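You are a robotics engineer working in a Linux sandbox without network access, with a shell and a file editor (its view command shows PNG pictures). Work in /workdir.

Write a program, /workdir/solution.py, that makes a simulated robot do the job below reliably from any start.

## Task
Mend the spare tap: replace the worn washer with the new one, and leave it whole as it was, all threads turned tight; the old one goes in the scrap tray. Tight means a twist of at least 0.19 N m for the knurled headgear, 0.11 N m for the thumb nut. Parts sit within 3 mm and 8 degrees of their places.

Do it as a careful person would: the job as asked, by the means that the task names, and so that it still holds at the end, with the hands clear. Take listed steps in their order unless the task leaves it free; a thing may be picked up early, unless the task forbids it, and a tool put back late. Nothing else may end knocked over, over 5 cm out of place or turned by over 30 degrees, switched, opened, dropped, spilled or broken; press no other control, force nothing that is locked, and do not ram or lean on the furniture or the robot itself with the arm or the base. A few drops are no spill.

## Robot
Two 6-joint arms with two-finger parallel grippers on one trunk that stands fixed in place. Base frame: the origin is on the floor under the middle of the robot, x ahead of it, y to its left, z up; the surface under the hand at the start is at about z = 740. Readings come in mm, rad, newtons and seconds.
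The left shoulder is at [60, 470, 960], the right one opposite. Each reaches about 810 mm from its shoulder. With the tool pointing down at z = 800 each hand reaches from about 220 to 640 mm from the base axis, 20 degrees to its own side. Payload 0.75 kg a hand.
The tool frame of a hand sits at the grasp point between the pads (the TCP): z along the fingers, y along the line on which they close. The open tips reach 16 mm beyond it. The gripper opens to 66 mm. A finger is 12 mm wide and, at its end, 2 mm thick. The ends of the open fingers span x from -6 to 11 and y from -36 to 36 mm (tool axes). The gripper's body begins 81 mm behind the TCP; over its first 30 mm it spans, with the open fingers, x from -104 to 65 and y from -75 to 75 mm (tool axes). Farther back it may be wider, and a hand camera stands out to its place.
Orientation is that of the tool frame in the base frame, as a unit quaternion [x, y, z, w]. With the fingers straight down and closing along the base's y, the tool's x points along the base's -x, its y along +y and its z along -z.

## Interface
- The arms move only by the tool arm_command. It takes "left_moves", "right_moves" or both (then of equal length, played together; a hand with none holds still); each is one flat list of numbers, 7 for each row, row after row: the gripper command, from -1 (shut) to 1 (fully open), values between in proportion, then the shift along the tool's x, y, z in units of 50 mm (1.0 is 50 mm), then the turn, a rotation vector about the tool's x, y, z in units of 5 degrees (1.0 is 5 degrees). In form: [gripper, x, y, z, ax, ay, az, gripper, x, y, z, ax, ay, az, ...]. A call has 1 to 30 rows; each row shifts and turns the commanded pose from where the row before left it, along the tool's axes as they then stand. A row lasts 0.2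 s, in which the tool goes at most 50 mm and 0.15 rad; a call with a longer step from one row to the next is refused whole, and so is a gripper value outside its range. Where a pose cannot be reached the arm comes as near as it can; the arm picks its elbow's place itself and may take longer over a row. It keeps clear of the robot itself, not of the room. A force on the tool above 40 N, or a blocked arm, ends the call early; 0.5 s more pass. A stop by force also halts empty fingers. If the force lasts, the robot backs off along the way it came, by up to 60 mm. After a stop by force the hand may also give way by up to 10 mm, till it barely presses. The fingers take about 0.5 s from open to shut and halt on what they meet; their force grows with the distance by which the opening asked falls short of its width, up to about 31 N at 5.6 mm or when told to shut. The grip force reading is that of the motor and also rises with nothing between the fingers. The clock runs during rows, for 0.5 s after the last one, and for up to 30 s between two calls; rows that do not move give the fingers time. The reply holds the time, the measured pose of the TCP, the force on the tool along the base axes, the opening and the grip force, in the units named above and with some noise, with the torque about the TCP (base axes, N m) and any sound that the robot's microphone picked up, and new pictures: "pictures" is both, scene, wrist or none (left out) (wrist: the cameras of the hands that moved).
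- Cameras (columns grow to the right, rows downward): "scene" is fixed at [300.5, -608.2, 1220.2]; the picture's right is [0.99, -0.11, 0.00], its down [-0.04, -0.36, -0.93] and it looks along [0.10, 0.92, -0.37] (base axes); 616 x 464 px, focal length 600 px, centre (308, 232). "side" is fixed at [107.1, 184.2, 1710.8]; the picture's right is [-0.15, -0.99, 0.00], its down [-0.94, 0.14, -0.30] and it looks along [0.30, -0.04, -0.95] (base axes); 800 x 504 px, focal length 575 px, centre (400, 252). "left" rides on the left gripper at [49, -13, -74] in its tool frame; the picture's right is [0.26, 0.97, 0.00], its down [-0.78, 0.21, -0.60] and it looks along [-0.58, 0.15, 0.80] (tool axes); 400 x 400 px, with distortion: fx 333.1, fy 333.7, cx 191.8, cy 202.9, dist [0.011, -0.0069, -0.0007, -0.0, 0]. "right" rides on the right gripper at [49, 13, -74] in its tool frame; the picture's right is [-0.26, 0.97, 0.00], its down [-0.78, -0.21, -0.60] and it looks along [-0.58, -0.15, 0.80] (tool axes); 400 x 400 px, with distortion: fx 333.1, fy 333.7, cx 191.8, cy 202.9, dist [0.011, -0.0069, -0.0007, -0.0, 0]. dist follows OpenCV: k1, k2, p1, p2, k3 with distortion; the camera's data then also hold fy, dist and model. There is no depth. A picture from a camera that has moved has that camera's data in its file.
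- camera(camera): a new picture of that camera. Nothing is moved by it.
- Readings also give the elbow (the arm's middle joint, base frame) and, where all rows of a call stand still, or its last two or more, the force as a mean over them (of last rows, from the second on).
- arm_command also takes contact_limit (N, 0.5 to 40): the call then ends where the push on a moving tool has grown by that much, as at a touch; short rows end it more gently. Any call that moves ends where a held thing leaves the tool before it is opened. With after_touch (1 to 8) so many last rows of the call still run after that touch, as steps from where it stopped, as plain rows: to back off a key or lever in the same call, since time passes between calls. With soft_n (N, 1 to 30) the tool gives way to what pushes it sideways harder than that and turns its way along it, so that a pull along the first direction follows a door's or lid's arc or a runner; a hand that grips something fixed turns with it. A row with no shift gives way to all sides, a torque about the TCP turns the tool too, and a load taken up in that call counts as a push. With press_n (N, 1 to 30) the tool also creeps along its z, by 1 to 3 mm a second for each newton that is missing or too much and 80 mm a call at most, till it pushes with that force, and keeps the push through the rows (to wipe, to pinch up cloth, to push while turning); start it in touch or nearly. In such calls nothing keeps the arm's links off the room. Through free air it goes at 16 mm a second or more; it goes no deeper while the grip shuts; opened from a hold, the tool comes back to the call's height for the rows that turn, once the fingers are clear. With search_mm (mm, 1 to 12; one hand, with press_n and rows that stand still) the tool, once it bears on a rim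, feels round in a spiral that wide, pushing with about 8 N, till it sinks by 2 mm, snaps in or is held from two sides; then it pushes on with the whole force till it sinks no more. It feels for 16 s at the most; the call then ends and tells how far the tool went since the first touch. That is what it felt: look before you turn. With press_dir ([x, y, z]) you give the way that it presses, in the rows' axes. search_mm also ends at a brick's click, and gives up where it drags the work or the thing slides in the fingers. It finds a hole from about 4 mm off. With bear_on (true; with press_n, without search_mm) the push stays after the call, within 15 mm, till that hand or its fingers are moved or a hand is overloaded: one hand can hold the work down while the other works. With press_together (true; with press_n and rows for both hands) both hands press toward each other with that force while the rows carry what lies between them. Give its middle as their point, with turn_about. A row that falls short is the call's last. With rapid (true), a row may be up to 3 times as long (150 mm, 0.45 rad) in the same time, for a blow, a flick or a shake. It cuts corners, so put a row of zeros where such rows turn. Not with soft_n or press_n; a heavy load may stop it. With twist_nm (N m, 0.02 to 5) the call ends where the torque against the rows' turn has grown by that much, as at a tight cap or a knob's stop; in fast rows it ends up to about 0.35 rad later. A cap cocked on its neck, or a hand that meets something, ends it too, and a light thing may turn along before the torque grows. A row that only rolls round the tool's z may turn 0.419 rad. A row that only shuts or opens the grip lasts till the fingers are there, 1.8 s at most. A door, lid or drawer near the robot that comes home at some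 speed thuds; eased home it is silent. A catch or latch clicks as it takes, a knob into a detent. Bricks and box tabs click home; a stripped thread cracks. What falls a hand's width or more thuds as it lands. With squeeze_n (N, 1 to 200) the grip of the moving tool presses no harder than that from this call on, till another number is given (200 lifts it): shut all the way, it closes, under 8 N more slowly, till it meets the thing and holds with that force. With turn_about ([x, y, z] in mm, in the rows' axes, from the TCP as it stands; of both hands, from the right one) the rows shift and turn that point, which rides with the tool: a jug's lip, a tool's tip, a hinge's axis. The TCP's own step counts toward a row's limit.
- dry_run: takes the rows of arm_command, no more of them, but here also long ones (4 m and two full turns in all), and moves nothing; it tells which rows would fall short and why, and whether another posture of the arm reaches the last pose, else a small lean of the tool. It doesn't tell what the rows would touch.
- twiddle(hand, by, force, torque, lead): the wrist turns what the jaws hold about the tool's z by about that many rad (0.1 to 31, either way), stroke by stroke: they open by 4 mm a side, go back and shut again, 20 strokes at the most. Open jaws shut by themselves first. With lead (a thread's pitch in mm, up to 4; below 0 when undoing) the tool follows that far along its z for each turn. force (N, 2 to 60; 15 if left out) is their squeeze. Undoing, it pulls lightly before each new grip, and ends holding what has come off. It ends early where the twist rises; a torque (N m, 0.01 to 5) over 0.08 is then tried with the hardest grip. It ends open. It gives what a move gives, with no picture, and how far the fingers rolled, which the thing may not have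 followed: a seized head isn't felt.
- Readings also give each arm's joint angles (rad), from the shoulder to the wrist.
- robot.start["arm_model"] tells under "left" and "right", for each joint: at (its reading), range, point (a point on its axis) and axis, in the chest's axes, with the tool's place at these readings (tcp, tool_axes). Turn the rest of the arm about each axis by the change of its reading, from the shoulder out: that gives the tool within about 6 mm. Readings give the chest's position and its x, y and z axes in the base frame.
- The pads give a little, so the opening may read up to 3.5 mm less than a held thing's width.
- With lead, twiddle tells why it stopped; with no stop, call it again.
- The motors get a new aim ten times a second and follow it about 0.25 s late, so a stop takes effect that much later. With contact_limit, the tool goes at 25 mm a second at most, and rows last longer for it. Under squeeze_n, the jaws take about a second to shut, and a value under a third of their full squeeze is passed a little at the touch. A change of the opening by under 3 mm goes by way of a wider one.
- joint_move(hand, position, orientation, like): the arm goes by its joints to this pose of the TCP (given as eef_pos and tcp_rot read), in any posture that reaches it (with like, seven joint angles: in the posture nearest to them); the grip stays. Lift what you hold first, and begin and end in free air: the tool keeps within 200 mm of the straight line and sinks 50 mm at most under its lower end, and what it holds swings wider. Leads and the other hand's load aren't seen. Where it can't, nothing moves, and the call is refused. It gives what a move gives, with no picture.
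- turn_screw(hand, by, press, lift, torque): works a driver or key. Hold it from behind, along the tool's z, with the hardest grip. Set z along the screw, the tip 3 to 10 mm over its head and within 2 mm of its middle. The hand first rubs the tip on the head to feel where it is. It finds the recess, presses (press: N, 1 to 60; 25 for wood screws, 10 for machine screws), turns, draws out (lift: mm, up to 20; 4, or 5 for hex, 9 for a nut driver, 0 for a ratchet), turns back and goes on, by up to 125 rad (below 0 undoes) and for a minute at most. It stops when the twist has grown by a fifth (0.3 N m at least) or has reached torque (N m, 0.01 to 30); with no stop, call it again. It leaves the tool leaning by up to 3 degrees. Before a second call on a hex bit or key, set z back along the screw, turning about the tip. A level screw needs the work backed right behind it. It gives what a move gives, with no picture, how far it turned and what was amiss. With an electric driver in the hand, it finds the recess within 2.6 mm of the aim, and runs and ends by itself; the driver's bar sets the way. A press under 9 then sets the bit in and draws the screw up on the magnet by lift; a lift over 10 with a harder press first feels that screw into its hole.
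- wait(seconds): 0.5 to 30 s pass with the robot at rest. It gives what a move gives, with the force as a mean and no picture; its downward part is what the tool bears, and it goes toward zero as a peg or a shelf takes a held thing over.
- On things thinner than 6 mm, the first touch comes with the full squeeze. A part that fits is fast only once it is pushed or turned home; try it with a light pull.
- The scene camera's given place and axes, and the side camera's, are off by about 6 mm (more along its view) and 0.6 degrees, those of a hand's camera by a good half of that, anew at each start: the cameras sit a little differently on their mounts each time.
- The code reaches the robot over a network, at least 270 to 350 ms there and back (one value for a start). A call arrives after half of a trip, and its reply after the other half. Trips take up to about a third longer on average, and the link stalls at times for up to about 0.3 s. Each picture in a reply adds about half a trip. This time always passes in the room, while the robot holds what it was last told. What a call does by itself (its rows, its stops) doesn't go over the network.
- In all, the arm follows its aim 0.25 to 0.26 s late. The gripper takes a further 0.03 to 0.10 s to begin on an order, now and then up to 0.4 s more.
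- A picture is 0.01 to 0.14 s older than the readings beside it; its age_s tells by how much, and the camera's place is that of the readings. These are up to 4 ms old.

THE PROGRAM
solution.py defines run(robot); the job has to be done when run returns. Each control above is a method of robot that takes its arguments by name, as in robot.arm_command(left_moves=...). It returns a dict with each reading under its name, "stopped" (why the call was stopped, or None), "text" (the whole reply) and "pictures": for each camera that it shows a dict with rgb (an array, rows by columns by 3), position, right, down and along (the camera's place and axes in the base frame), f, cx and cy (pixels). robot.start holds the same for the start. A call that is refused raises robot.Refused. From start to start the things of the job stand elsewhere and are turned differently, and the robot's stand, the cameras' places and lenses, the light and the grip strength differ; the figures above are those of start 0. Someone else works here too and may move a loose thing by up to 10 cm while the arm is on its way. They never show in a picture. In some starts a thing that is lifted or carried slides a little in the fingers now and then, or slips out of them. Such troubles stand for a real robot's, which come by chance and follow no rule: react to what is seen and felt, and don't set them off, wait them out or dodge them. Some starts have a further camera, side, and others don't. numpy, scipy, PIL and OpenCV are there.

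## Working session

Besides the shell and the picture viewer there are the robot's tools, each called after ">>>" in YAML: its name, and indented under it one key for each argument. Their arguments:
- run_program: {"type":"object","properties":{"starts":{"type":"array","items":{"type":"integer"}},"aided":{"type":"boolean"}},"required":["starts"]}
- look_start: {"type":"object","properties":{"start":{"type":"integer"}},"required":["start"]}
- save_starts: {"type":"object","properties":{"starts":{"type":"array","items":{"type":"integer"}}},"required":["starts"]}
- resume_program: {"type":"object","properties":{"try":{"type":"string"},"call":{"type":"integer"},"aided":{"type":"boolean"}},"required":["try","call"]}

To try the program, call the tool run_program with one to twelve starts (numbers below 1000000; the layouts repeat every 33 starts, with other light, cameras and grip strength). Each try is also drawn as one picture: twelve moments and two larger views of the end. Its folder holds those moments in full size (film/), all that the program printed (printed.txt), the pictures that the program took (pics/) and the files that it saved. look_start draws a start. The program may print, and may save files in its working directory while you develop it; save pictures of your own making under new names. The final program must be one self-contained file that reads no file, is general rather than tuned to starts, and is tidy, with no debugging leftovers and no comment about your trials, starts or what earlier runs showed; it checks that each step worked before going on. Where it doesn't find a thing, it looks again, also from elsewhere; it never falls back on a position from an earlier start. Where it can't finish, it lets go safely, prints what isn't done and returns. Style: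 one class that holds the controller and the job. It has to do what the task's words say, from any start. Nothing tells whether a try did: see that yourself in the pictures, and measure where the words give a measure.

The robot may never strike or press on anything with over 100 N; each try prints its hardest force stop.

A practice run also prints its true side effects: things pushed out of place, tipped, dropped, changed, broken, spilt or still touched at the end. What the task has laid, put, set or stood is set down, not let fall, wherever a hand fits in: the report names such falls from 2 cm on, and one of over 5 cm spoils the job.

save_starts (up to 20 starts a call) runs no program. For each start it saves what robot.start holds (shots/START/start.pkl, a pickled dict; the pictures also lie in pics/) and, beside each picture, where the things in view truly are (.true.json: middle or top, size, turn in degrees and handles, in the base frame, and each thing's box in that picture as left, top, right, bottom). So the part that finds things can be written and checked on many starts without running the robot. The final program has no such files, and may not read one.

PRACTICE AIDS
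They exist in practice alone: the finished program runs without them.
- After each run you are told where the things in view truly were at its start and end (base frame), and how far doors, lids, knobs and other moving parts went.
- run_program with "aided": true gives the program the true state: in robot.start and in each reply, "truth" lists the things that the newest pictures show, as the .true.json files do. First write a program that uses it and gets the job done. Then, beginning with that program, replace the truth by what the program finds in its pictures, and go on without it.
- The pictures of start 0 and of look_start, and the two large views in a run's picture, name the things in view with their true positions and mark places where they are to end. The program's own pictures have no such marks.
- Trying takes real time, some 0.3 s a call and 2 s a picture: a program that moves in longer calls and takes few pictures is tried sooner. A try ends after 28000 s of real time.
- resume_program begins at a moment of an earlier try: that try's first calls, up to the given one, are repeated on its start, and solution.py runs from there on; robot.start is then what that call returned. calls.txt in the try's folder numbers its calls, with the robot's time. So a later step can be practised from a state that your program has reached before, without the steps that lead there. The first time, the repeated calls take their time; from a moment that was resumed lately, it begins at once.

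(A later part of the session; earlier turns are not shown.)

```bash
cd /workdir && wc -l dev/geo.py dev/see.py dev/job.py && cat dev/geo.py
```

```text
  117 dev/geo.py
  411 dev/see.py
  880 dev/job.py
 1408 total
"""Mends the spare tap: strips it, swaps the washer and builds it up again, with the left hand and its camera.

Lengths are in mm and angles in rad. Poses are 4 x 4 matrices, in the base frame unless said otherwise.
"""
from contextlib import suppress
from functools import partial
from types import SimpleNamespace

import cv2
import numpy as np
from scipy import ndimage
from scipy.optimize import least_squares
from scipy.spatial.transform import Rotation

BENCH = 740.0
UP = np.array([0.0, 0.0, 1.0])
OPEN = 66.0
FINGERTIP = 16.0
STROKE = np.radians(300)
STEEPEST = np.radians(44)  # the lean at which the gripper's body still clears the bench
SWEEPS = ((390, 400), (300, 340), (430, 355))  # the camera's distance from the shoulder and its height, when searching

MOVING = [0, 1, 3, 4, 5, 6]  # the readings of the six joints that move
FINE = [1, 3, 4, 5]  # shoulder and wrist: enough for small corrections, and free of the elbow's stick-slip
SAG = np.array([0, -7, 2.5, 8, -4, -3]) / 1000  # the middle of the band within which a joint trails its aim
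STICK = np.array([4, 13, 8.5, 1, 1, 4]) / 1000  # half that band for a joint at rest
SLIDE = np.array([3.5, 10, 6, 1, 1, 4]) / 1000  # and for one that moves


def part(seat, hold, ahead, width, opening, entry, thread=None):
    """seat, entry: the height of its foot on the tap, and where it first meets the tap on its way down;
    hold, ahead: where the TCP stands above and behind its foot; width, opening: of the fingers on it and around it."""
    return SimpleNamespace(seat=seat, hold=hold, ahead=ahead, width=width, opening=opening, entry=entry, thread=thread)


def threaded(pitch, length, tight, lowest):
    """tight: the twist that is asked for, in N m; lowest: the TCP's height at which the turning fingers clear the tap."""
    return SimpleNamespace(pitch=pitch, length=length, tight=tight, lowest=lowest)


PARTS = {
    "nut": part(136.5, 17, 0.5, 21.8, 36, 146, threaded(1, 6.5, 0.11, 155.5)),
    "handle": part(124, 3, 3, 58, 66, 146),
    "bell": part(78, 20, 2, 47.3, 66, 106),
    "headgear": part(70, 22, 0.5, 37.2, 52, 97, threaded(2, 6, 0.19, 98)),
    "worn washer": part(58, 40, 2.5, 10.5, 30, 78),
    "new washer": part(58, 40, 2.5, 10.5, 30, 78),
}


class Setback(Exception):
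    """A step did not work."""


# ---- geometry

def turn(vector):
    return cv2.Rodrigues(np.asarray(vector, float))[0]


def turn_of(matrix):
    return Rotation.from_matrix(matrix).as_rotvec()


def frame(position=(0, 0, 0), axes=np.eye(3)):
    pose = np.eye(4)
    pose[:3, :3], pose[:3, 3] = axes, position
    return pose


def carry(pose, points):
    return np.asarray(points, float) @ pose[:3, :3].T + pose[:3, 3]


def nudged(pose, step):
    return frame(pose[:3, 3] + step[:3], turn(step[3:]) @ pose[:3, :3])


def gap(pose, other):
    return np.r_[pose[:3, 3] - other[:3, 3], turn_of(pose[:3, :3] @ other[:3, :3].T)]


def square(axes):
    u, _, vt = np.linalg.svd(np.array(axes, float).T)
    return u @ vt


def upright(position, yaw=0.0):
    return frame(position, turn(UP * yaw))


def downward(position, yaw):
    return upright(position, yaw) @ np.diag([-1.0, 1.0, -1.0, 1.0])


def yaw_of(pose):
    return np.arctan2(-pose[0, 1], pose[1, 1])


def lying(pose):
    return pose[2, 2] < 0.5


def raised(pose, height):
    return frame(UP * height) @ pose


def at_height(pose, height):
    return raised(pose, BENCH + height - pose[2, 3])


def apart(point, other):
    return np.linalg.norm((point - other)[..., :2], axis=-1)


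def wrap(angle, period=2 * np.pi):
    return (angle + period / 2) % period - period / 2
```

```bash
cd /workdir && cat dev/see.py
```

```text
from geo import *


def lathe(*profile):
    """Points of a convex turned body, given as (radius, height) pairs."""
    angles = np.arange(48) * np.pi / 24
    return np.vstack([np.c_[r * np.cos(angles), r * np.sin(angles), np.full(48, z)] for r, z in profile])


def block(xs, ys, zs, rounding=None):
    corners = np.array(np.meshgrid(xs, ys, zs), float).reshape(3, -1).T
    return corners if rounding is None else (corners[:, None] + rounding[::3]).reshape(-1, 3)


def ball(radius):
    return lathe(*[(radius * np.cos(a), radius * np.sin(a)) for a in np.linspace(-1.4, 1.4, 7)])


def cross(base):
    arm = block((10, 26.3), (-1.9, 1.9), (base + 4.1, base + 7.9), ball(3.7))
    arms = [("red", arm @ turn(UP * k * np.pi / 2)) for k in range(4)]
    return [("red", lathe((11.5, base), (11.5, base + 12.4)))] + arms


def washer(colour, foot):
    return [(colour, lathe((12.6, 6), (12.6, 8))), (foot, lathe((12.5, 0), (12.5, 6))),
            (colour, lathe((5.6, 8), (5.6, 38), (4.6, 39)))]


# A shape is a list of convex pieces, each with its colour (None: any), standing on z = 0.
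SHAPES = {
    "nut": [("brass", lathe((11.4, 0), (11.4, 14), (7, 16))), ("blue", lathe((6.05, 16.5)))],
    "handle": cross(0) + [(None, block((-4.9, 4.9), (-4.9, 4.9), (12.5,)))],
    "bell": [("pale", lathe((17, 36.3), (13, 39), (7, 40))), ("dull", lathe((7, 40.1))),
             (None, lathe((24, 0), (24, 24), (21, 33), (17, 36.3)))],
    "headgear": [("brass", lathe((19.2, 8), (19.2, 22))), ("brass", lathe((13, 0), (13, 8))),
                 ("brass", lathe((12, 22), (12, 35), (9, 38))), ("brass", lathe((6, 38), (6, 54))),
                 ("brass", block((-4, 4), (-4, 4), (54, 66))), ("brass", lathe((2.9, 66), (2.9, 75), (2, 76)))],
    "worn washer": washer("green", None),
    "new washer": washer("brass", None),
    "tray": [("dark", block((-32, 32), (-49.5, 49.5), (0, 26), lathe((10, 0))))],
    "body": [("blue", block((-30, 95), (-45, 45), (0, 5))), ("blue", block((18, 42), (-67, 67), (0, 3))),
             (None, lathe((20, 5), (25, 72), (25, 78))), (None, lathe((27, 5), (18, 66)) + [62, 0, 0]),
             (None, block((0, 62), (-18, 18), (25, 70))), ("brass", block((-55, -25), (-4, 4), (50, 58))),
             (None, block((-75, -20), (-11, 11), (25, 60)))],
}
SHAPES["spindle"] = SHAPES["headgear"][:2:-1]
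SHAPES["tap"] = SHAPES["body"] + cross(124) + [(None, lathe((24, 78), (24, 112))), (None, lathe((12, 137), (12, 153)))]
TIPPED = {"worn washer": [1.8], "new washer": [1.8], "headgear": [1.88], "nut": [np.pi / 2, np.pi]}  # tilts after a fall
SQUARE_TURNS = np.radians(np.arange(0, 90, 1.5))
WOOD = np.array([143, 119, 93], np.float32)  # pictures are balanced so that the bench has this colour
NOTHING = SimpleNamespace(pose=np.eye(4), score=0.0)


def height_of(name):
    return max(points[:, 2].max() for _, points in SHAPES[name])


def radius_of(name):
    return max(np.hypot(points[:, 0], points[:, 1]).max() for _, points in SHAPES[name])


def resting(name, tilt):
    """The pose of a part that is tilted by a rotation vector and has its lowest point at z = 0."""
    axes = turn(tilt)
    return frame(-UP * min((points @ axes[2]).min() for _, points in SHAPES[name]), axes)


def rests(name, fallen=False):
    """The ways in which a thing may rest: for each way a list of poses, turned about the vertical."""
    yaws = np.radians(np.arange(0, {"handle": 90, "tray": 180, "tap": 360}.get(name, 1), 15))
    levels = [BENCH] + [BENCH + height_of("nut")] * (name == "handle")
    ways = [[upright(UP * level, yaw) for yaw in yaws] for level in levels]
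    for tilt in TIPPED.get(name, []) * fallen:
        pose = resting(name, [0, tilt, 0])
        ways.append([upright(UP * BENCH, np.radians(yaw)) @ pose for yaw in range(180, 540, 15 if shows_turn(name, pose) else 360)])
    return ways


def shows_turn(name, pose):
    return name in ("tray", "handle") or abs(pose[2, 2]) < 0.5


def level_doubt(shift, spin):
    """The doubt of a pose that can only shift along the bench and turn on it."""
    return np.r_[shift, shift, 1e-3, 1e-5, 1e-5, max(spin, 1e-5)]


def ramp(values, low, high):
    return np.clip((values - low) / (high - low), 0, 1)


def wood_colour(views):
    """The bench's colour: that of the warm part of pictures whose rest is mostly grey."""
    pixels = np.vstack([view.raw.reshape(-1, 3) for view in views])
    warmth = np.log((pixels[:, 0] + 6) / (pixels[:, 2] + 6))
    return np.median(pixels[warmth > np.percentile(warmth, [20, 90]).mean()], axis=0)


def balanced(raw, wood):
    """A picture freed of the camera's brightness and colour cast."""
    ratios = np.log((raw + 6) / (wood + 6))
    wooden = (np.ptp(ratios, axis=-1) < 0.15) & (abs(ratios[..., 1]) < 0.6)
    return raw * (WOOD / (np.median(raw[wooden], axis=0) if wooden.sum() > 500 else wood))


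def colour_maps(view):
    """How much each pixel looks like each material."""
    r, light, b = np.log((view.smooth + 6) / (WOOD + 6)).transpose(2, 0, 1)
    warm, yellow = r - light, light - b
    red, blue = ramp(warm, 0.3, 0.6), ramp(-yellow, 0.26, 0.42)
    grey = ramp(-yellow - warm, 0.12, 0.24) * (1 - blue)
    pale = grey * ramp(light, -0.6, -0.3)
    glare = ramp(np.maximum(view.raw, view.smooth)[..., 1], 215, 240) * ramp(light, 0.3, 0.45)
    glare *= np.maximum(ramp(yellow, -0.14, -0.08), ramp(cv2.blur(pale, (61, 61)), 0.25, 0.15))
    return {"red": red, "blue": blue, "green": ramp(-warm, 0.24, 0.4) * ramp(yellow, -0.25, -0.15),
            "brass": np.maximum(ramp(yellow, 0.06, 0.26) * (1 - red) * ramp(warm, -0.3, -0.2), glare),
            "pale": pale, "dull": 1 - pale, "dark": grey * ramp(-light, -0.1, 0.1),
            "wood": ramp(-abs(yellow) - abs(warm), -0.2, -0.14) * ramp(light, -0.8, -0.6)}


def make_view(picture):
    return SimpleNamespace(
        raw=cv2.GaussianBlur(np.asarray(picture["rgb"], np.float32), (0, 0), 0.7),
        given=frame(picture["position"], square([picture[k] for k in ("right", "down", "along")])),
        focal=np.array([picture["f"], picture.get("fy", picture["f"])]),
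        centre=np.array([picture["cx"], picture["cy"]]), dist=np.array(picture.get("dist", np.zeros(5)), float))


def finger_depths(view, camera, width):
    """For each pixel, the depth at which a finger blocks the sight; camera is in the tool's frame."""
    pixels = np.indices(view.smooth.shape[:2])[::-1].transpose(1, 2, 0)
    rays = np.dstack([(pixels - view.centre) / view.focal, np.ones(pixels.shape[:2])]) @ camera[:3, :3].T
    depths = np.full(pixels.shape[:2], np.inf)
    for side in (-1, 1):
        faces = np.array([[0, -side, -0.09], [0, side, 0.42], [-1, 0, 0.34], [1, 0, 0.24], [0, 0, 1]])
        limits = np.array([-1.2 - width / 2, 9.2 + width / 2, 7.5, 12.8, 16])
        slopes = rays @ faces.T
        crossings = (limits - faces @ camera[:3, 3]) / np.where(slopes == 0, 1e-9, slopes)
        near, far = np.where(slopes < 0, crossings, 0).max(-1), np.where(slopes < 0, np.inf, crossings).min(-1)
        depths = np.minimum(depths, np.where(near < far, near, np.inf))
    return depths


def project(view, points, camera=None):
    camera = view.pose if camera is None else camera
    local = (np.asarray(points, float) - camera[:3, 3]) @ camera[:3, :3]
    depth = np.maximum(local[..., 2], 1.0)
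    x, y = np.clip(local[..., 0] / depth, -2, 2), np.clip(local[..., 1] / depth, -2, 2)
    k1, k2, p1, p2, k3 = view.dist
    r = x * x + y * y
    gain = 1 + r * (k1 + r * (k2 + r * k3))
    bent = [x * gain + 2 * p1 * x * y + p2 * (r + 2 * x * x), y * gain + p1 * (r + 2 * y * y) + 2 * p2 * x * y]
    return np.stack(bent, -1) * view.focal + view.centre


def on_level(view, pixel, height):
    flat = cv2.undistortPoints(((np.asarray(pixel, float) - view.centre) / view.focal).reshape(1, 1, 2), np.eye(3), view.dist)
    ray = view.pose[:3, :3] @ np.r_[flat.ravel(), 1]
    return view.pose[:3, 3] + ray * (height - view.pose[2, 3]) / min(ray[2], -0.05)


def depth_of(points, camera):
    return (points - camera[:3, 3]) @ camera[:3, 2]


def sample(image, pixels, order=1):
    return ndimage.map_coordinates(image, [pixels[..., 1], pixels[..., 0]], order=order, mode="nearest")


def inside(view, pixels):
    return ((pixels > 3) & (pixels < np.array(view.smooth.shape[1::-1]) - 4)).all(-1)


def unblocked(view, camera, points, tangents):
    shown = sample(view.blocked, project(view, points, camera), 0) > depth_of(points, camera)
    return points[shown], tangents[shown]


def find_edges(view, camera, points, tangents, reach, signal, inner, outer, channels=None):
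    """Looks across an outline (inside on the tangent's left) for a drop in signal from an inner to an outer area.
    The edge is then put where the channels (or else the signal) change fastest."""
    pixels = project(view, points, camera)
    along = project(view, points + 0.1 * tangents, camera) - pixels
    normals = along[:, ::-1] * [-1, 1] / (np.linalg.norm(along, axis=1, keepdims=True) + 1e-9)
    steps = np.arange(-reach - 3, reach + 3.01, 0.5)
    track = pixels[:, None] + normals[:, None] * steps[:, None]
    values = sample(signal, track)
    drop = np.roll(values, 2, 1) - np.roll(values, -2, 1)
    valid = (np.roll(sample(inner, track), 5, 1) > 0.5) & (np.roll(sample(outer, track), -5, 1) > 0.5)
    valid &= inside(view, track) & (drop >= np.roll(drop, 1, 1)) & (drop >= np.roll(drop, -1, 1))
    valid[:, :6] = valid[:, -6:] = False
    best = np.where(valid, drop * (1 - 0.4 * abs(steps) / reach), 0).argmax(1)
    rows = np.arange(len(best))
    found = valid[rows, best] & (drop[rows, best] > 0.04)
    change = sum(np.gradient(sample(channel, track), axis=1) ** 2 for channel in channels or [signal])
    best = (change * (abs(np.arange(len(steps)) - best[:, None]) <= 3)).argmax(1).clip(1, len(steps) - 2)
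    before, peak, after = (change[rows, best + i] for i in (-1, 0, 1))
    shift = steps[best] + 0.25 * np.clip((before - after) / (before - 2 * peak + after - 1e-9), -1, 1)
    return np.c_[points, pixels + normals * shift[:, None], normals][found & (peak >= before) & (peak >= after)]


def misfit(view, camera, edges):
    return ((project(view, edges[:, :3], camera) - edges[:, 3:5]) * edges[:, 5:]).sum(1)


def line(start, end, count, trim=0.08):
    start, end = np.array(start, float), np.array(end, float)
    points = start + (end - start) * np.linspace(trim, 1 - trim, count)[:, None]
    return points, np.tile((end - start) / np.linalg.norm(end - start), (count, 1))


def ring(centre, radius):
    spokes = lathe((1, 0))[::3]
    return np.array(centre) + radius * spokes, np.cross(UP, spokes)


def outline(pieces):
    return [np.vstack(column) for column in zip(*pieces)]


def plate_edges(view, camera, reach):
    """Edges of the blue base plate, its lugs, its screws and the nut's blue dot; camera is in the tap's frame."""
    sides = []
    for x0, x1, y0, y1, top, skip in ((-30, 95, -44.9, 44.9, 5, None), (18, 42, 45, 67, 3.1, 0), (18, 42, -67, -45, 3.1, 2)):
        corners = np.array([[x0, y0], [x1, y0], [x1, y1], [x0, y1], [x0, y0]], float)
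        for i in set(range(4)) - {skip}:
            a, b = corners[i:i + 2]
            height = 1.9 if (camera[:2, 3] - a) @ [b[1] - a[1], a[0] - b[0]] > 0 else top
            sides.append(line([*a, height], [*b, height], int(np.linalg.norm(b - a) / 3.3)))
    red, blueness = view.smooth[..., 0] / 255, (view.smooth[..., 2] - view.smooth[..., 0]) / 255
    blue, wood = view.maps["blue"], view.maps["wood"]
    sides, screws, dot = (unblocked(view, camera, *outline(pieces)) for pieces in (
        sides, [ring((30, y, 6.4), 4.45) for y in (-57, 57)], [ring((0, 0, 153), 6)]))
    return np.vstack([find_edges(view, camera, *sides, reach, blueness, blue, wood),
                      find_edges(view, camera, *screws, reach, red, red + 0.15, blue),
                      find_edges(view, camera, *dot, reach, blueness, blue, 1 - blue)])


def finger_edges(view, camera, reach):
    pieces = []
    for side in (-1, 1):
        path = np.array([[12.5, 10.4, -4.7], [8.45, 2, 15.3], [8.45, 0, 15.3], [-1.5, 0, 15.3], [-8.3, 1.8, -4.7]])
        path[:, 1] = side * (path[:, 1] + view.width / 2)
        pieces += [line(*path[i:i + 2][::side], 10, 0.15) for i in (0, 2, 3)]
    light = view.smooth.max(-1) / 255
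    return find_edges(view, camera, *outline(pieces), reach, -light, 0.775 - light, light + 0.165)


def draw(view, camera, shape):
    """Which piece of a shape shows at each pixel (-1: none), and the corners of each piece's outline."""
    labels, hulls = np.full(view.smooth.shape[:2], -1, np.int16), {}
    offsets = [points.mean(0) - camera[:3, 3] for _, points in shape]
    for index in np.argsort([-abs(offset[2]) - 0.01 * np.linalg.norm(offset) for offset in offsets]):
        points = shape[index][1]
        pixels = project(view, points, camera)
        hull = cv2.convexHull(pixels.astype(np.float32), clockwise=True, returnPoints=False).ravel()
        cv2.fillConvexPoly(labels, np.rint(pixels[hull] * 16).astype(np.int32), int(index), shift=4)
        hulls[index] = points[hull]
    return labels, hulls


def shape_edges(view, camera, reach, shape):
    """The edges found where a shape's pieces border on another colour.
    Seen from the side, shiny round parts fade into the bench, so that only their hue tells where they end."""
    channels = cv2.split(view.smooth) if camera[2, 3] > 0.45 * np.linalg.norm(camera[:3, 3]) else None
    labels, hulls = draw(view, camera, shape)
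    names = np.array([name or "any" for name, _ in shape] + ["around"])
    spacing = 2.5 * depth_of(np.zeros(3), camera) / view.focal[0]
    edges = [np.zeros((0, 7))]
    for index, hull in hulls.items():
        name = names[index]
        if name == "any":
            continue
        loop = np.vstack([hull, hull[:1]])
        way = np.r_[0, np.linalg.norm(np.diff(loop, axis=0), axis=1).cumsum()]
        marks = np.arange(0, way[-1], spacing)
        points, ahead = (np.transpose([np.interp(marks + on, way, column, period=way[-1]) for column in loop.T]) for on in (0, 0.2))
        pixels = project(view, points, camera)
        along = project(view, ahead, camera) - pixels
        across = 2 * along[:, ::-1] * [-1, 1] / (np.linalg.norm(along, axis=1, keepdims=True) + 1e-9)
        beyond = names[sample(labels, pixels + across, 0)]
        shown = (sample(labels, pixels - across, 0) == index) & (beyond != name) & (beyond != "any")
        shown &= (beyond == "around") | (index > 0)
        colour = view.maps[name]
        edges.append(find_edges(view, camera, *unblocked(view, camera, points[shown], (ahead - points)[shown] * 5), reach,
                                colour, colour, 1 - colour, channels))
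    return np.vstack(edges)


def stencil(view, camera, shape):
    """The areas (colour, mask) that a shape would show, and the band around it."""
    labels = draw(view, camera, shape)[0]
    names = np.array([name or "any" for name, _ in shape] + ["around"])
    areas = [(name, (names == name)[labels]) for name in sorted(set(names) - {"any", "around"})]
    areas = [(name, area) for name, area in areas if name == shape[0][0] or area.sum() > 12]
    away = cv2.distanceTransform((labels < 0).astype(np.uint8), cv2.DIST_L2, 3)
    return areas, (away > 1) & (away < 2.5 + 3 * view.focal[0] / max(depth_of(np.zeros(3), camera), 50))


def likeness(view, camera, shape):
    """From 0 to 1: how well the picture agrees with a shape; camera is in the shape's frame."""
    areas, band = stencil(view, camera, shape)
    middle = shape[0][1].mean(0)
    clear = view.blocked > depth_of(middle, camera) + 10
    if not inside(view, project(view, middle, camera)) or not (band & clear).any():
        return 0.0
    shares = [view.maps[name][area & clear].sum() / max((area & clear).sum(), 0.5 * area.sum(), 1) for name, area in areas]
    framed = inside(view, project(view, np.vstack([points for _, points in shape]), camera)).mean()
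    return float(np.prod(shares) ** (1 / len(shares)) * (1 - view.maps[shape[0][0]][band & clear].mean()) * framed ** 0.5)


def fit_pose(view, guess, doubt, measure, reaches, camera_of=lambda pose: pose, noise=0.33):
    """Moves a pose, by about doubt at most, until a known outline lies on the edges in a picture."""
    x = np.zeros(6)
    for reach in reaches:
        edges = measure(view, camera_of(nudged(guess, x * doubt)), reach)
        if len(edges) < 12:
            return None

        def residuals(x):
            return np.r_[misfit(view, camera_of(nudged(guess, x * doubt)), edges) * 2 / reach / noise, x]
        x = least_squares(residuals, x, loss="soft_l1", max_nfev=20).x
    pose = nudged(guess, x * doubt)
    errors = misfit(view, camera_of(pose), edges)
    good = abs(errors) < 2.5 * noise
    return SimpleNamespace(pose=pose, edges=edges[good], errors=errors[good], count=good.sum(), share=good.mean())


def weighed(view, fit, scatter):
    """A fitted camera pose, freed of its first guess, and a matrix that turns a departure from it into deviations."""
    steps = np.r_[0.01, 0.01, 0.01, 1e-4, 1e-4, 1e-4]
    slopes = np.array([misfit(view, nudged(fit.pose, step), fit.edges) - fit.errors for step in np.diag(steps)]).T / steps / 0.3
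    information = slopes.T @ slopes + np.diag(1e-4 / scatter ** 2)
    weight = np.linalg.inv(np.linalg.inv(information) + np.diag(scatter ** 2))
    return nudged(fit.pose, -np.linalg.solve(information, slopes.T @ fit.errors / 0.3)), np.linalg.cholesky((weight + weight.T) / 2).T


def fit_shape(view, shape, guess, doubt, camera, reaches):
    """The fitted pose of a shape, given in the same frame as the camera, with its likeness."""
    def camera_of(pose):
        return np.linalg.inv(pose) @ camera
    fit = fit_pose(view, guess, doubt, partial(shape_edges, shape=shape), reaches, camera_of, 0.8)
    pose = fit.pose if fit else guess
    return SimpleNamespace(pose=pose, score=likeness(view, camera_of(pose), shape) if fit else 0.0, fit=fit)


def slide(view, shape, pose):
    """Shifts a shape along the bench to where its colours match best nearby."""
    areas, band = stencil(view, np.linalg.inv(pose) @ view.pose, shape)
    left, top, width, height = cv2.boundingRect(band.astype(np.uint8))
    if not width:
        return 0.0, pose
    margin = min(width, height) // 3 + 4
    layers = [(name, area / max(area.sum(), 1) / len(areas)) for name, area in areas] + [(shape[0][0], band / -band.sum())]
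    response = 0
    for name, weights in layers:
        colour = np.pad(np.where(np.isinf(view.blocked), view.maps[name], 0.3), margin, constant_values=0.3)
        response = response + cv2.matchTemplate(
            colour[top:top + height + 2 * margin, left:left + width + 2 * margin].astype(np.float32),
            weights[top:top + height, left:left + width].astype(np.float32), cv2.TM_CCORR)
    _, score, _, corner = cv2.minMaxLoc(response)
    middle = carry(pose, shape[0][1].mean(0))
    return score, frame(on_level(view, project(view, middle) + corner - margin, middle[2]) - middle) @ pose


def locate(view, shape, rests):
    """The likely poses, best first, of a shape that rests in one of the given ways."""
    name, points = shape[0]
    middle = carry(rests[0], points.mean(0))
    size = 0.25 * np.ptp(points, axis=0).max() * view.focal[0] / (view.pose[2, 3] - middle[2])
    colour = view.maps[name] * np.isinf(view.blocked).astype(np.float32)
    heat = cv2.GaussianBlur(colour, (0, 0), size) - 0.7 * cv2.GaussianBlur(colour, (0, 0), 3 * size)
    peaks = np.argwhere((heat == ndimage.maximum_filter(heat, int(3 * size) + 1)) & (heat > 0.13))
    found = []
    for pixel in sorted(peaks, key=lambda peak: -heat[tuple(peak)])[:10]:
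        spot = on_level(view, pixel[::-1], middle[2])
        starts = [frame((spot - carry(rest, points.mean(0))) * [1, 1, 0]) @ rest for rest in rests]
        score, pose = max((slide(view, shape, start) for start in starts), key=lambda result: result[0])
        if score > 0.25:
            doubt = level_doubt(5, 0.15 * (len(rests) > 1))
            found.append(fit_shape(view, shape, slide(view, shape, pose)[1], doubt, view.pose, (6, 3, 2)))
    return sorted(found, key=lambda sighting: -sighting.score)


def screen(view, shape, pose):
    """Counts what lies behind a known thing, and the thing itself, as hidden."""
    covered = cv2.dilate((draw(view, np.linalg.inv(pose) @ view.pose, shape)[0] >= 0).astype(np.uint8), np.ones((7, 7)))
    view.blocked = np.where(covered, 0, view.blocked)


def square_scores(view, foot):
    """How well the edges of the spindle's square show at each of SQUARE_TURNS, for a headgear standing at foot."""
    camera = frame(-foot) @ view.pose
    scores, light = [], np.log(view.smooth.sum(-1) + 30)
    for angle in SQUARE_TURNS:
        corners = np.array([[4, 4, 0], [-4, 4, 0], [-4, -4, 0], [4, -4, 0]]) @ turn(-UP * angle)
        facing = [(camera[:3, 3] - (a + b) / 2) @ (a + b) > 0 for a, b in zip(corners, np.roll(corners, -1, 0))]
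        pieces = []
        for i, (a, b) in enumerate(zip(corners, np.roll(corners, -1, 0))):
            pieces += [line(a + UP * z, b + UP * z, 10, 0.1) for z in (54, 65.7) if facing[i]]
            pieces += [line(a + UP * 54, a + UP * 66, 10, 0.1)] * int(facing[i] or facing[i - 1])
        points, tangents = outline(pieces)
        pixels = project(view, points, camera)
        along = project(view, points + 0.1 * tangents, camera) - pixels
        normals = along[:, ::-1] * [-1, 1] / np.linalg.norm(along, axis=1, keepdims=True)
        track = sample(light, pixels[:, None] + normals[:, None] * np.arange(-3, 3.1, 0.5)[:, None])
        steps = np.clip(track[:, 3:] - track[:, :-3], -0.25, 0.25).reshape(len(pieces), 10, -1)
        lengths = np.linalg.norm(along, axis=1).reshape(-1, 10).mean(1)
        scores.append(np.average(abs(steps.mean(1)).max(1), weights=lengths))
    return np.array(scores)
```

```bash
cd /workdir && sed -n 1,440p dev/job.py
```

```text
from see import *


def hand_points(opening):
    """Points on the open fingers, the gripper's body, its camera and the wrist, in the tool's frame."""
    fingers = [block((-2 - 0.34 * back, 9 + 0.24 * back), np.outer((-1, 1), (opening / 2, opening / 2 + 3 + 0.42 * back)).ravel(),
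                     (FINGERTIP - back,)) for back in range(0, 91, 10)]
    body = block(np.linspace(-104, 65, 12), np.linspace(-75, 75, 11), (-81,))
    wrist = block((-50, 0, 50), (-50, 0, 50), (-130, -170, -210))
    return np.vstack(fingers + [body, wrist, block((40, 60, 80), (-35, -13, 10), (-68,))])


class TapMender:
    def __init__(self, robot):
        self.robot = robot
        self.arms = {side: self.read_arm(side, model) for side, model in robot.start["arm_model"].items()}
        self.arm = self.arms["left"]
        self.take_in(robot.start)
        for arm in self.arms.values():
            arm.aim = arm.joints.copy()
        self.tap_guess, self.camera_mount, self.wood = np.eye(4), np.eye(4), WOOD
        self.tap_sights, self.finger_sights, self.survey = [], [], []
        self.mounted = ["worn washer", "headgear", "bell", "handle", "nut"]
        self.places, self.cluttered, self.upset = {}, [], False
        self.held, self.in_hand, self.held_width = None, None, 0.0
        self.handle_yaw = 0.0
        self.cells = block(np.arange(100, 800, 5.0), np.arange(-400, 550, 5.0), (BENCH,)).reshape(190, 140, 3)

    # ---- kinematics

    def read_arm(self, side, model):
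        chest = frame(self.robot.start["chest position"], square(self.robot.start["chest axes"]))
        axes = np.array(model["axis"])[MOVING] @ chest[:3, :3].T
        return SimpleNamespace(
            side=side, at=np.array(model["at"])[MOVING], limits=np.array(model["range"])[MOVING],
            points=carry(chest, np.array(model["point"])[MOVING]), axes=axes / np.linalg.norm(axes, axis=1, keepdims=True),
            tool=chest @ frame(model["tcp"], square(model["tool_axes"])), grip=1.0, stick=STICK.copy(), errors=np.zeros(15))

    def forward(self, joints, arm=None):
        """The tool's pose and Jacobian at these joint angles."""
        arm = arm or self.arm
        pose, axes, points = np.eye(4), [], []
        for axis, point, angle in zip(arm.axes, arm.points, joints - arm.at):
            axes.append(pose[:3, :3] @ axis)
            points.append(carry(pose, point))
            spin = turn(axis * angle)
            pose = pose @ frame(point - spin @ point, spin)
        pose = pose @ arm.tool
        return pose, np.vstack([np.cross(axes, pose[:3, 3] - points).T, np.transpose(axes)])

    def inverse(self, pose, seed, arm=None):
        joints = np.array(seed, float)
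        for _ in range(50):
            reached, jacobian = self.forward(joints, arm)
            step = np.linalg.lstsq(jacobian, gap(pose, reached), rcond=None)[0]
            joints += step * min(1, 0.3 / (abs(step).max() + 1e-12))
            if abs(step).max() < 1e-6:
                joints[5] = wrap(joints[5])
                return joints
        return None

    def true_tool(self, joints, errors):
        """errors: five joint offsets, the bench's height, the camera's mount (six), the tap's x, y and yaw."""
        return raised(self.forward(joints + np.r_[0, errors[:5]])[0], errors[5])

    def tool(self):
        return self.true_tool(self.arm.joints, self.arm.errors)

    def tap(self, errors=None):
        errors = self.arm.errors if errors is None else errors
        return nudged(self.tap_guess, np.r_[errors[12:14], 0, 0, 0, errors[14]])

    def on_axis(self, height):
        return self.tap()[:3, 3] + UP * height

    def bearing(self, point):
        return np.arctan2(*(point - self.arm.points[1])[1::-1])

    def joints_for(self, pose):
        """The joint readings that put the tool at a pose, or None if it is out of reach."""
        arm = self.arm
        offsets, bearing = np.r_[0, arm.errors[:5]], self.bearing(pose[:3, 3])
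        seed = np.r_[-bearing, 0.5, 1.3, 0, 1.3, wrap(yaw_of(pose) - bearing)]
        joints = self.inverse(raised(pose, -arm.errors[5]), seed)
        if joints is None or (joints - offsets < arm.limits[:, 0] + 0.03).any() or (joints - offsets > arm.limits[:, 1] - 0.03).any():
            return None
        return joints - offsets

    # ---- motion

    def call(self, name, **arguments):
        try:
            reply = getattr(self.robot, name)(**arguments)
        except self.robot.Refused as refusal:
            self.arm.aim = self.arm.joints + SAG
            raise Setback(f"the robot refused an order ({refusal})") from None
        if "left_eef_pos" in reply:
            self.take_in(reply)
        return reply

    def take_in(self, reply):
        self.now = reply
        for side, arm in self.arms.items():
            pose = frame(reply[side + "_eef_pos"], Rotation.from_quat(reply[side + "_tcp_rot"]).as_matrix())
            read = np.array(reply[side + "_joint angles"])[MOVING]
            solved = self.inverse(pose, read, arm)
            arm.joints = read if solved is None or abs(solved - read).max() > 0.02 else solved
            arm.width, arm.torque = reply[side + "_width"], reply[side + "_torque"][2]

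    def rows_to(self, aim, speed=240):
        """Rows that lead the commanded pose along a straight line to that of these joint angles."""
        start = self.arm.aim
        first, last = self.forward(start)[0], self.forward(aim)[0]
        way = last[:3, 3] - first[:3, 3]
        count = int(np.ceil(max(np.linalg.norm(way) / (speed * 0.2), abs(aim - start).sum() / 0.14, 1e-6)))
        rows, here = [], first
        for share in np.arange(1, count + 1) / count:
            there = frame(first[:3, 3] + way * share, self.forward(start + (aim - start) * share)[0][:3, :3])
            step = np.linalg.inv(here) @ there
            rows.append(np.r_[self.arm.grip, step[:3, 3] / 50, np.degrees(turn_of(step[:3, :3])) / 5])
            here = there
        self.arm.aim = aim
        return rows

    def still(self, count):
        return [np.r_[self.arm.grip, np.zeros(6)]] * count

    def play(self, rows, **options):
        """Runs rows; False if they were cut short."""
        arm = self.arm
        for first in range(0, len(rows), 30):
            reply = self.call("arm_command", **{arm.side + "_moves": np.ravel(rows[first:first + 30]).tolist()}, **options)
            cut = bool(reply["stopped"]) or any("out of reach" in key for key in reply)
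            if cut:
                arm.aim = arm.joints + SAG
            if self.held and arm.width < self.held_width - 4:
                name, self.held, self.held_width = self.held, self.held if arm.width > 3 else None, arm.width
                raise Setback(f"the {name} slipped in the fingers")
            if cut:
                return False
        return True

    def drive(self, joints, speed=240, free=True):
        """Pushes each joint through its friction to its goal and then takes the push off, so that it stays there.
        In free air, what is left of the way tells where the motors really aim, and how much friction they have.
        Where a touch is expected, returns False if the arm was stopped."""
        arm = self.arm
        change = joints - arm.joints
        way = np.clip(change / 0.001, -1, 1)
        push = way * arm.stick * np.where(abs(change) > 0.02, SLIDE / STICK, 1)
        rows = self.rows_to(arm.joints + SAG + push) + self.rows_to(joints + SAG + push, speed)
        done = self.play(rows + self.still(2) + self.rows_to(joints + SAG))
        if free and not done:
            raise Setback("the arm was stopped on its way")
        if free:
            left, band = joints - arm.joints, STICK + 0.01
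            arm.aim = arm.aim - 0.3 * left.clip(-0.01, 0.01) - 0.8 * (left - left.clip(-band, band))
            arm.stick = np.clip(arm.stick + 0.1 * left.clip(-0.01, 0.01) * way, 0.6 * STICK, 1.5 * STICK)
        return done

    def move(self, pose, speed=240, free=True):
        joints = self.joints_for(pose)
        if joints is None:
            raise Setback("a place is out of reach")
        return self.drive(joints, speed, free)

    def miss(self, pose):
        """How far the foot of what is held (or else the fingertips) is from where a tool pose wants it."""
        point = frame(self.in_hand[:3, 3] if self.held else UP * 10)
        return gap(pose @ point, self.tool() @ point)

    def trim(self, pose, free=True):
        """Makes a small move with the shoulder and the wrist alone, at the price of a slight lean."""
        miss, tool = self.miss(pose), self.tool()
        if -tool[2, 2] < np.cos(0.6):
            return self.move(pose, 30, free)
        lever = tool[:3, :3] @ (self.in_hand[:3, 3] if self.held else UP * 10)
        jacobian = self.forward(self.arm.joints + np.r_[0, self.arm.errors[:5]])[1]
        jacobian[:3] += np.cross(jacobian[3:].T, lever).T
        change = np.zeros(6)
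        change[FINE] = np.linalg.solve(jacobian[[0, 1, 2, 5]][:, FINE], miss[[0, 1, 2, 5]] * [1, 1, abs(miss[2]) > 0.8, 1])
        return self.drive(self.arm.joints + change, 30, free)

    def settle(self, pose, across=0.6, along=1.5, tries=5):
        for _ in range(tries):
            miss = self.miss(pose)
            if np.linalg.norm(miss[:3]) > 8.5 or np.hypot(*miss[3:5]) > 0.022:
                self.move(pose, 100)
            elif np.hypot(*miss[:2]) > across or abs(miss[2]) > along or abs(miss[5]) > 0.025:
                self.trim(pose)
            else:
                return

    def sink(self, pose):
        """Goes down towards a pose in short steps, until something holds the hand up; returns the height that is left."""
        for height in np.arange(0, -self.miss(pose)[2], 3.5)[::-1]:
            step = raised(pose, height)
            for lag in (1.5, 2.5, 2.5, 2.5):
                if self.miss(step)[2] < -lag and not self.trim(step, free=False):
                    return -self.miss(pose)[2]
            if self.miss(step)[2] < -2.5:
                break
        return -self.miss(pose)[2]

    def clear_height(self):
        """The height of the TCP at which the fingers and their load pass over the tap and the loose parts."""
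        top = max([85] + [PARTS[name].seat + height_of(name) for name in self.mounted])
        return top + (22 if self.held else 12) + max(FINGERTIP, np.linalg.norm(self.in_hand[:3, 3]) if self.held else 0)

    def travel(self, pose):
        """Goes up, across and down to a pose."""
        here, height = self.tool(), max(self.clear_height(), pose[2, 3] - BENCH)
        if apart(here[:3, 3], pose[:3, 3]) > 12 or abs(gap(pose, here)[3:]).max() > 0.2:
            if here[2, 3] < BENCH + self.clear_height() - 4:
                self.move(at_height(here, self.clear_height()))
            if pose[2, 3] < BENCH + height - 1:
                self.move(at_height(pose, height))
        self.move(pose)

        self.arm.grip = float(np.clip(2 * opening / OPEN - 1, -1, 1))
        if opening:
            self.held = None
        self.play(self.still(2))

    def roll(self, angle, step=0.41, **options):
        """Rolls the tool about its own axis, anticlockwise from above; False if it was stopped."""
        count = int(abs(angle) / step) + 1
        self.arm.aim = self.arm.aim + np.r_[np.zeros(5), angle]
        return self.play([np.r_[self.arm.grip, np.zeros(5), -np.degrees(angle / count) / 5]] * count + self.still(1), **options)

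    # ---- looking

    def look(self):
        arm = self.arm
        view = make_view(self.call("camera", camera=arm.side)["pictures"][arm.side])
        view.joints, view.width = arm.joints.copy(), arm.width
        view.mount = np.linalg.inv(self.forward(view.joints)[0]) @ view.given
        return self.placed(view)

    def placed(self, view):
        """Sets a view's colours and camera pose by the newest calibration."""
        view.smooth = balanced(view.raw, self.wood)
        view.maps = colour_maps(view)
        view.camera = nudged(view.mount, self.arm.errors[6:12])
        view.pose = self.true_tool(view.joints, self.arm.errors) @ view.camera
        view.blocked = finger_depths(view, view.camera, view.width)
        return view

    def look_at_load(self):
        """Takes a picture, sees in it whether the held part has slid down in the fingers, and masks that part."""
        view, shape = self.look(), SHAPES[self.held]
        narrowed = self.held_width < PARTS[self.held].width - 4
        poses = [self.in_hand @ frame(-UP * slide) for slide in range(70 if narrowed else 24)]
        scores = [likeness(view, np.linalg.inv(pose) @ view.camera, shape) for pose in poses]
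        if max(scores) > max(0.45 if narrowed else 0.6, scores[0] + 0.17):
            self.in_hand = poses[np.argmax(scores)]
        screen(view, shape, self.tool() @ self.in_hand)
        return view

    def grip_is_deep(self):
        size = PARTS[self.held]
        return self.held_width > size.width - 4 and self.in_hand[2, 3] < size.hold + 9

    def sweep(self, reach, height, bearings):
        """Pictures of the bench from places given by their distance and bearing from the shoulder."""
        for bearing in bearings:
            out, slope = np.array([np.cos(bearing), np.sin(bearing), 0]), 0.21
            along, right = out * np.sin(slope) - UP * np.cos(slope), np.cross(UP, out)
            camera = frame(self.arm.points[1] + reach * out, np.c_[right, np.cross(along, right), along])
            pose = at_height(camera, height) @ np.linalg.inv(self.camera_mount)
            if self.joints_for(pose) is not None:
                self.travel(pose)
                self.survey.append(self.look_at_load() if self.held else self.look())
                yield self.survey[-1]

    def spot(self, view, name):
        """The best sighting of a loose thing on the bench in one picture."""
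        screen(view, self.tap_shape(), self.tap())
        for other, pose in self.places.items():
            if other not in (name, "tray") and likeness(view, np.linalg.inv(pose) @ view.pose, SHAPES[other]) > 0.7:
                screen(view, SHAPES[other], pose)
        sightings = [seen for poses in rests(name, self.upset) for seen in locate(view, SHAPES[name], poses)]
        if name in self.places:
            doubt = level_doubt(5, 0.1 * shows_turn(name, self.places[name]))
            sightings.append(fit_shape(view, SHAPES[name], self.places[name], doubt, view.pose, (10, 6, 3, 2)))
        return max(sightings + [NOTHING], key=lambda seen: seen.score)

    def search(self, name):
        """Looks over the whole bench for a loose thing."""
        best, bearings = NOTHING, self.bearing(self.tap()[:3, 3]) + np.array([0, 0.28, -0.28, -0.56, 0.56])
        self.places.pop(name, None)
        for reach, height in SWEEPS:
            for view in self.sweep(reach, height, bearings):
                best = max(best, self.spot(view, name), key=lambda sighting: sighting.score)
                if best.score > 0.75:
                    break
            if best.score > 0.6:
                self.places[name] = best.pose
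                return
        raise Setback(f"the {name} is nowhere to be seen")

    def stayed(self, name, view):
        """Brings the place of a loose thing up to date from a picture; True if it is about where it was."""
        seen = self.spot(view, name)
        change = gap(seen.pose, self.places[name])
        near = abs(change[:3]).max() < 10 and abs(wrap(change[5], np.pi / 2)) * shows_turn(name, seen.pose) < 0.3
        if seen.score < (0.45 if near else 0.6):
            self.search(name)
            return False
        self.places[name] = seen.pose
        return near

    def tap_shape(self):
        stack = [(None, points + UP * PARTS[name].seat) for name in self.mounted for _, points in SHAPES[name]]
        return SHAPES["body"] + stack

    def recentre(self, view):
        """Shifts the tap to where a picture from close by shows it."""
        camera, fingertips = np.linalg.inv(self.tap()) @ view.pose, np.linalg.inv(view.camera) @ frame(UP * 25)
        fit = fit_pose(view, camera, np.r_[3, 3, 3, 0.004, 0.004, 0.004], plate_edges, (8, 5, 3, 2))
        if fit and fit.count > 30 and fit.share > 0.9:
            error = gap(self.tap() @ fit.pose @ fingertips, view.pose @ fingertips)[:2]
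            self.arm.errors[12:14] -= 0.5 * error.clip(-2, 2)

    # ---- getting one's bearings

    def calibrate(self):
        """Finds the errors of the joint readings and the camera's mount, and the tap's pose, from all sights so far."""
        doubt = np.r_[np.radians([1, 1, 3.5, 3.5, 3.5]), 8, 4, 4, 4, np.radians([0.3] * 3), 60, 60, 0.3]

        def residuals(x):
            errors = x * doubt
            to_tap = np.linalg.inv(self.tap(errors))
            return np.concatenate(
                [x] + [weight @ gap(to_tap @ self.true_tool(view.joints, errors) @ nudged(view.mount, errors[6:12]), pose)
                       for view, pose, weight in self.tap_sights]
                + [weight @ gap(nudged(view.mount, errors[6:12]), pose) for view, pose, weight in self.finger_sights])
        result = least_squares(residuals, least_squares(residuals, self.arm.errors / doubt, max_nfev=10).x,
                               loss="soft_l1", f_scale=2, max_nfev=20)
        self.arm.errors = result.x * doubt
        return np.sqrt(np.mean(result.fun ** 2))

    def sight_tap(self, view, tap, doubt, reaches):
        """Fits the camera's pose to the base plate of a tap at about this pose."""
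        fit = fit_pose(view, np.linalg.inv(tap) @ view.pose, doubt * np.r_[1, 1, 1, 0.004, 0.004, 0.004], plate_edges, reaches)
        if fit and fit.count > 40 and fit.share > 0.75:
            return (view, *weighed(view, fit, np.r_[0.3, 0.3, 0.3, np.radians([0.06] * 3)]))

    def sight_fingers(self, view):
        reaches = (8, 3, 2) if self.finger_sights else (35, 20, 8, 3, 2)
        fit = fit_pose(view, view.camera, np.r_[4, 4, 4, np.radians([0.3] * 3)], finger_edges, reaches)
        if fit and fit.count > 30 and fit.share > 0.7:
            return (view, *weighed(view, fit, np.r_[0.3, 0.3, 0.3, np.radians([0.5] * 3)]))

    def find_tap(self):
        """Looks over the bench until the tap shows, and calibrates roughly on it."""
        for reach, height in SWEEPS:
            views = list(self.sweep(reach, height, np.radians([-20, -34, -48, -62, -76])))
            self.wood = wood_colour(self.survey)
            for view in map(self.placed, views):
                for seen in locate(view, SHAPES["tap"], rests("tap")[0])[:2]:
                    sight = self.sight_tap(view, seen.pose, 30, (14, 8, 5, 3, 2))
                    if sight and likeness(view, sight[1], SHAPES["tap"]) > 0.55:
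                        self.tap_guess = upright(seen.pose[:3, 3], yaw_of(seen.pose))
                        self.tap_sights.append(sight)
            if self.tap_sights:
                return self.calibrate()
        raise Setback("the tap is nowhere to be seen")

    def study_tap(self, yaw, back, height):
        """Takes one calibration picture of the tap's base plate and of the fingers."""
        self.travel(self.tap() @ downward(UP * height, np.radians(yaw)) @ frame([back, 0, 0]))
        view = self.look()
        reaches = (20, 10, 5, 3, 2) if len(self.tap_sights) < 5 else (10, 5, 3, 2)
        self.tap_sights += filter(None, [self.sight_tap(view, self.tap(), reaches[0] / 2, reaches)])
        self.finger_sights += filter(None, [self.sight_fingers(view)])
        self.calibrate()
        return view

    def get_bearings(self):
        self.arm = self.arms["right"]
        self.move(downward(self.arm.points[1] + [190, 70, 140], 0.3))
        self.arm = self.arms["left"]
        self.camera_mount = self.look().mount
        self.tap_sights, self.finger_sights, self.survey, self.arm.errors = [], [], [], np.zeros(15)
        self.find_tap()
        views = self.survey + [self.study_tap(*pose) for pose in (
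            (-20, 40, 250), (0, 30, 215), (0, 90, 185), (0, 70, 260), (60, 20, 220), (-60, 70, 200), (-120, 20, 220),
            (-90, 110, 185), (-170, 10, 200), (-45, 0, 195))]
        self.tap_sights = list(filter(None, [self.sight_tap(self.placed(view), self.tap(), 3, (5, 3, 2)) for view in views]))
        if len(self.tap_sights) < 8 or not self.finger_sights or self.calibrate() > 2:
            raise Setback("the pictures of the tap do not agree")
        for name in ("tray", "new washer"):
            best = max((self.spot(self.placed(view), name) for view in self.survey), key=lambda sighting: sighting.score)
            if best.score > 0.7:
                self.places[name] = best.pose
            else:
                self.search(name)

    # ---- room on the bench

    def heights(self, without):
        """A map of how high things may stand on the bench: 0 where bare wood was seen."""
        wood, paper = np.zeros((2,) + self.cells.shape[:2], bool)
        for view in self.survey:
            pixels = project(view, self.cells)
            seen = inside(view, pixels)
            wood |= seen & (sample(view.maps["wood"], pixels) > 0.5) & np.isinf(sample(view.blocked, pixels, 0))
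            paper |= seen & (sample(view.maps["pale"] * (1 - view.maps["dark"]), pixels) > 0.5)
        sheet = ndimage.binary_opening(ndimage.binary_closing(paper & ~wood, iterations=2), iterations=5)
        heights = np.where(wood, 0, 50) + sheet * np.minimum(14 * ndimage.distance_transform_edt(sheet), 250)
        heights[self.cells[..., 0] < 210] = 100
        for place in self.cluttered:
            heights = np.maximum(heights, 50 * (apart(self.cells, place) < 35))
        things = [(self.tap_shape(), self.tap())] + [(SHAPES[name], pose) for name, pose in self.places.items() if name != without]
        if without in self.places:
            heights[apart(self.cells, self.places[without][:3, 3]) < radius_of(without) + 12] = 0
        for shape, pose in things:
            for _, points in shape:
                points = carry(pose, points)
                hull = cv2.convexHull(np.rint((points[:, :2] - self.cells[0, 0, :2]) / 5).astype(np.int32))
                heights = np.maximum(heights, cv2.fillConvexPoly(np.zeros(wood.shape), hull, points[:, 2].max() - BENCH))
        return heights

    def roomiest(self, choices, heights, opening):
        """Of some (cost, tool pose) choices, the cheapest that is well within reach and touches nothing."""
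        points, heights = hand_points(opening), ndimage.maximum_filter(heights, 3)
        ranked = []
        for cost, pose in choices:
            hand = carry(pose, points)
            below = sample(heights, (hand[:, :2] - self.cells[0, 0, :2]) / 5, 0)
            depth = (np.where(below > 0, below + 8, -0.06 * points[:, 2]) + BENCH - hand[:, 2]).clip(0)
            ranked.append((cost + 2 * depth.max() + 0.1 * depth.sum(), pose))
        for spare in (30, 5):
            for cost, pose in sorted(ranked, key=lambda choice: choice[0]):
                bearing = self.bearing(pose[:3, 3])
                farther = frame([spare * np.cos(bearing), spare * np.sin(bearing), 0]) @ at_height(pose, self.clear_height())
                if self.joints_for(farther) is not None and self.joints_for(pose) is not None:
                    return cost, pose
```

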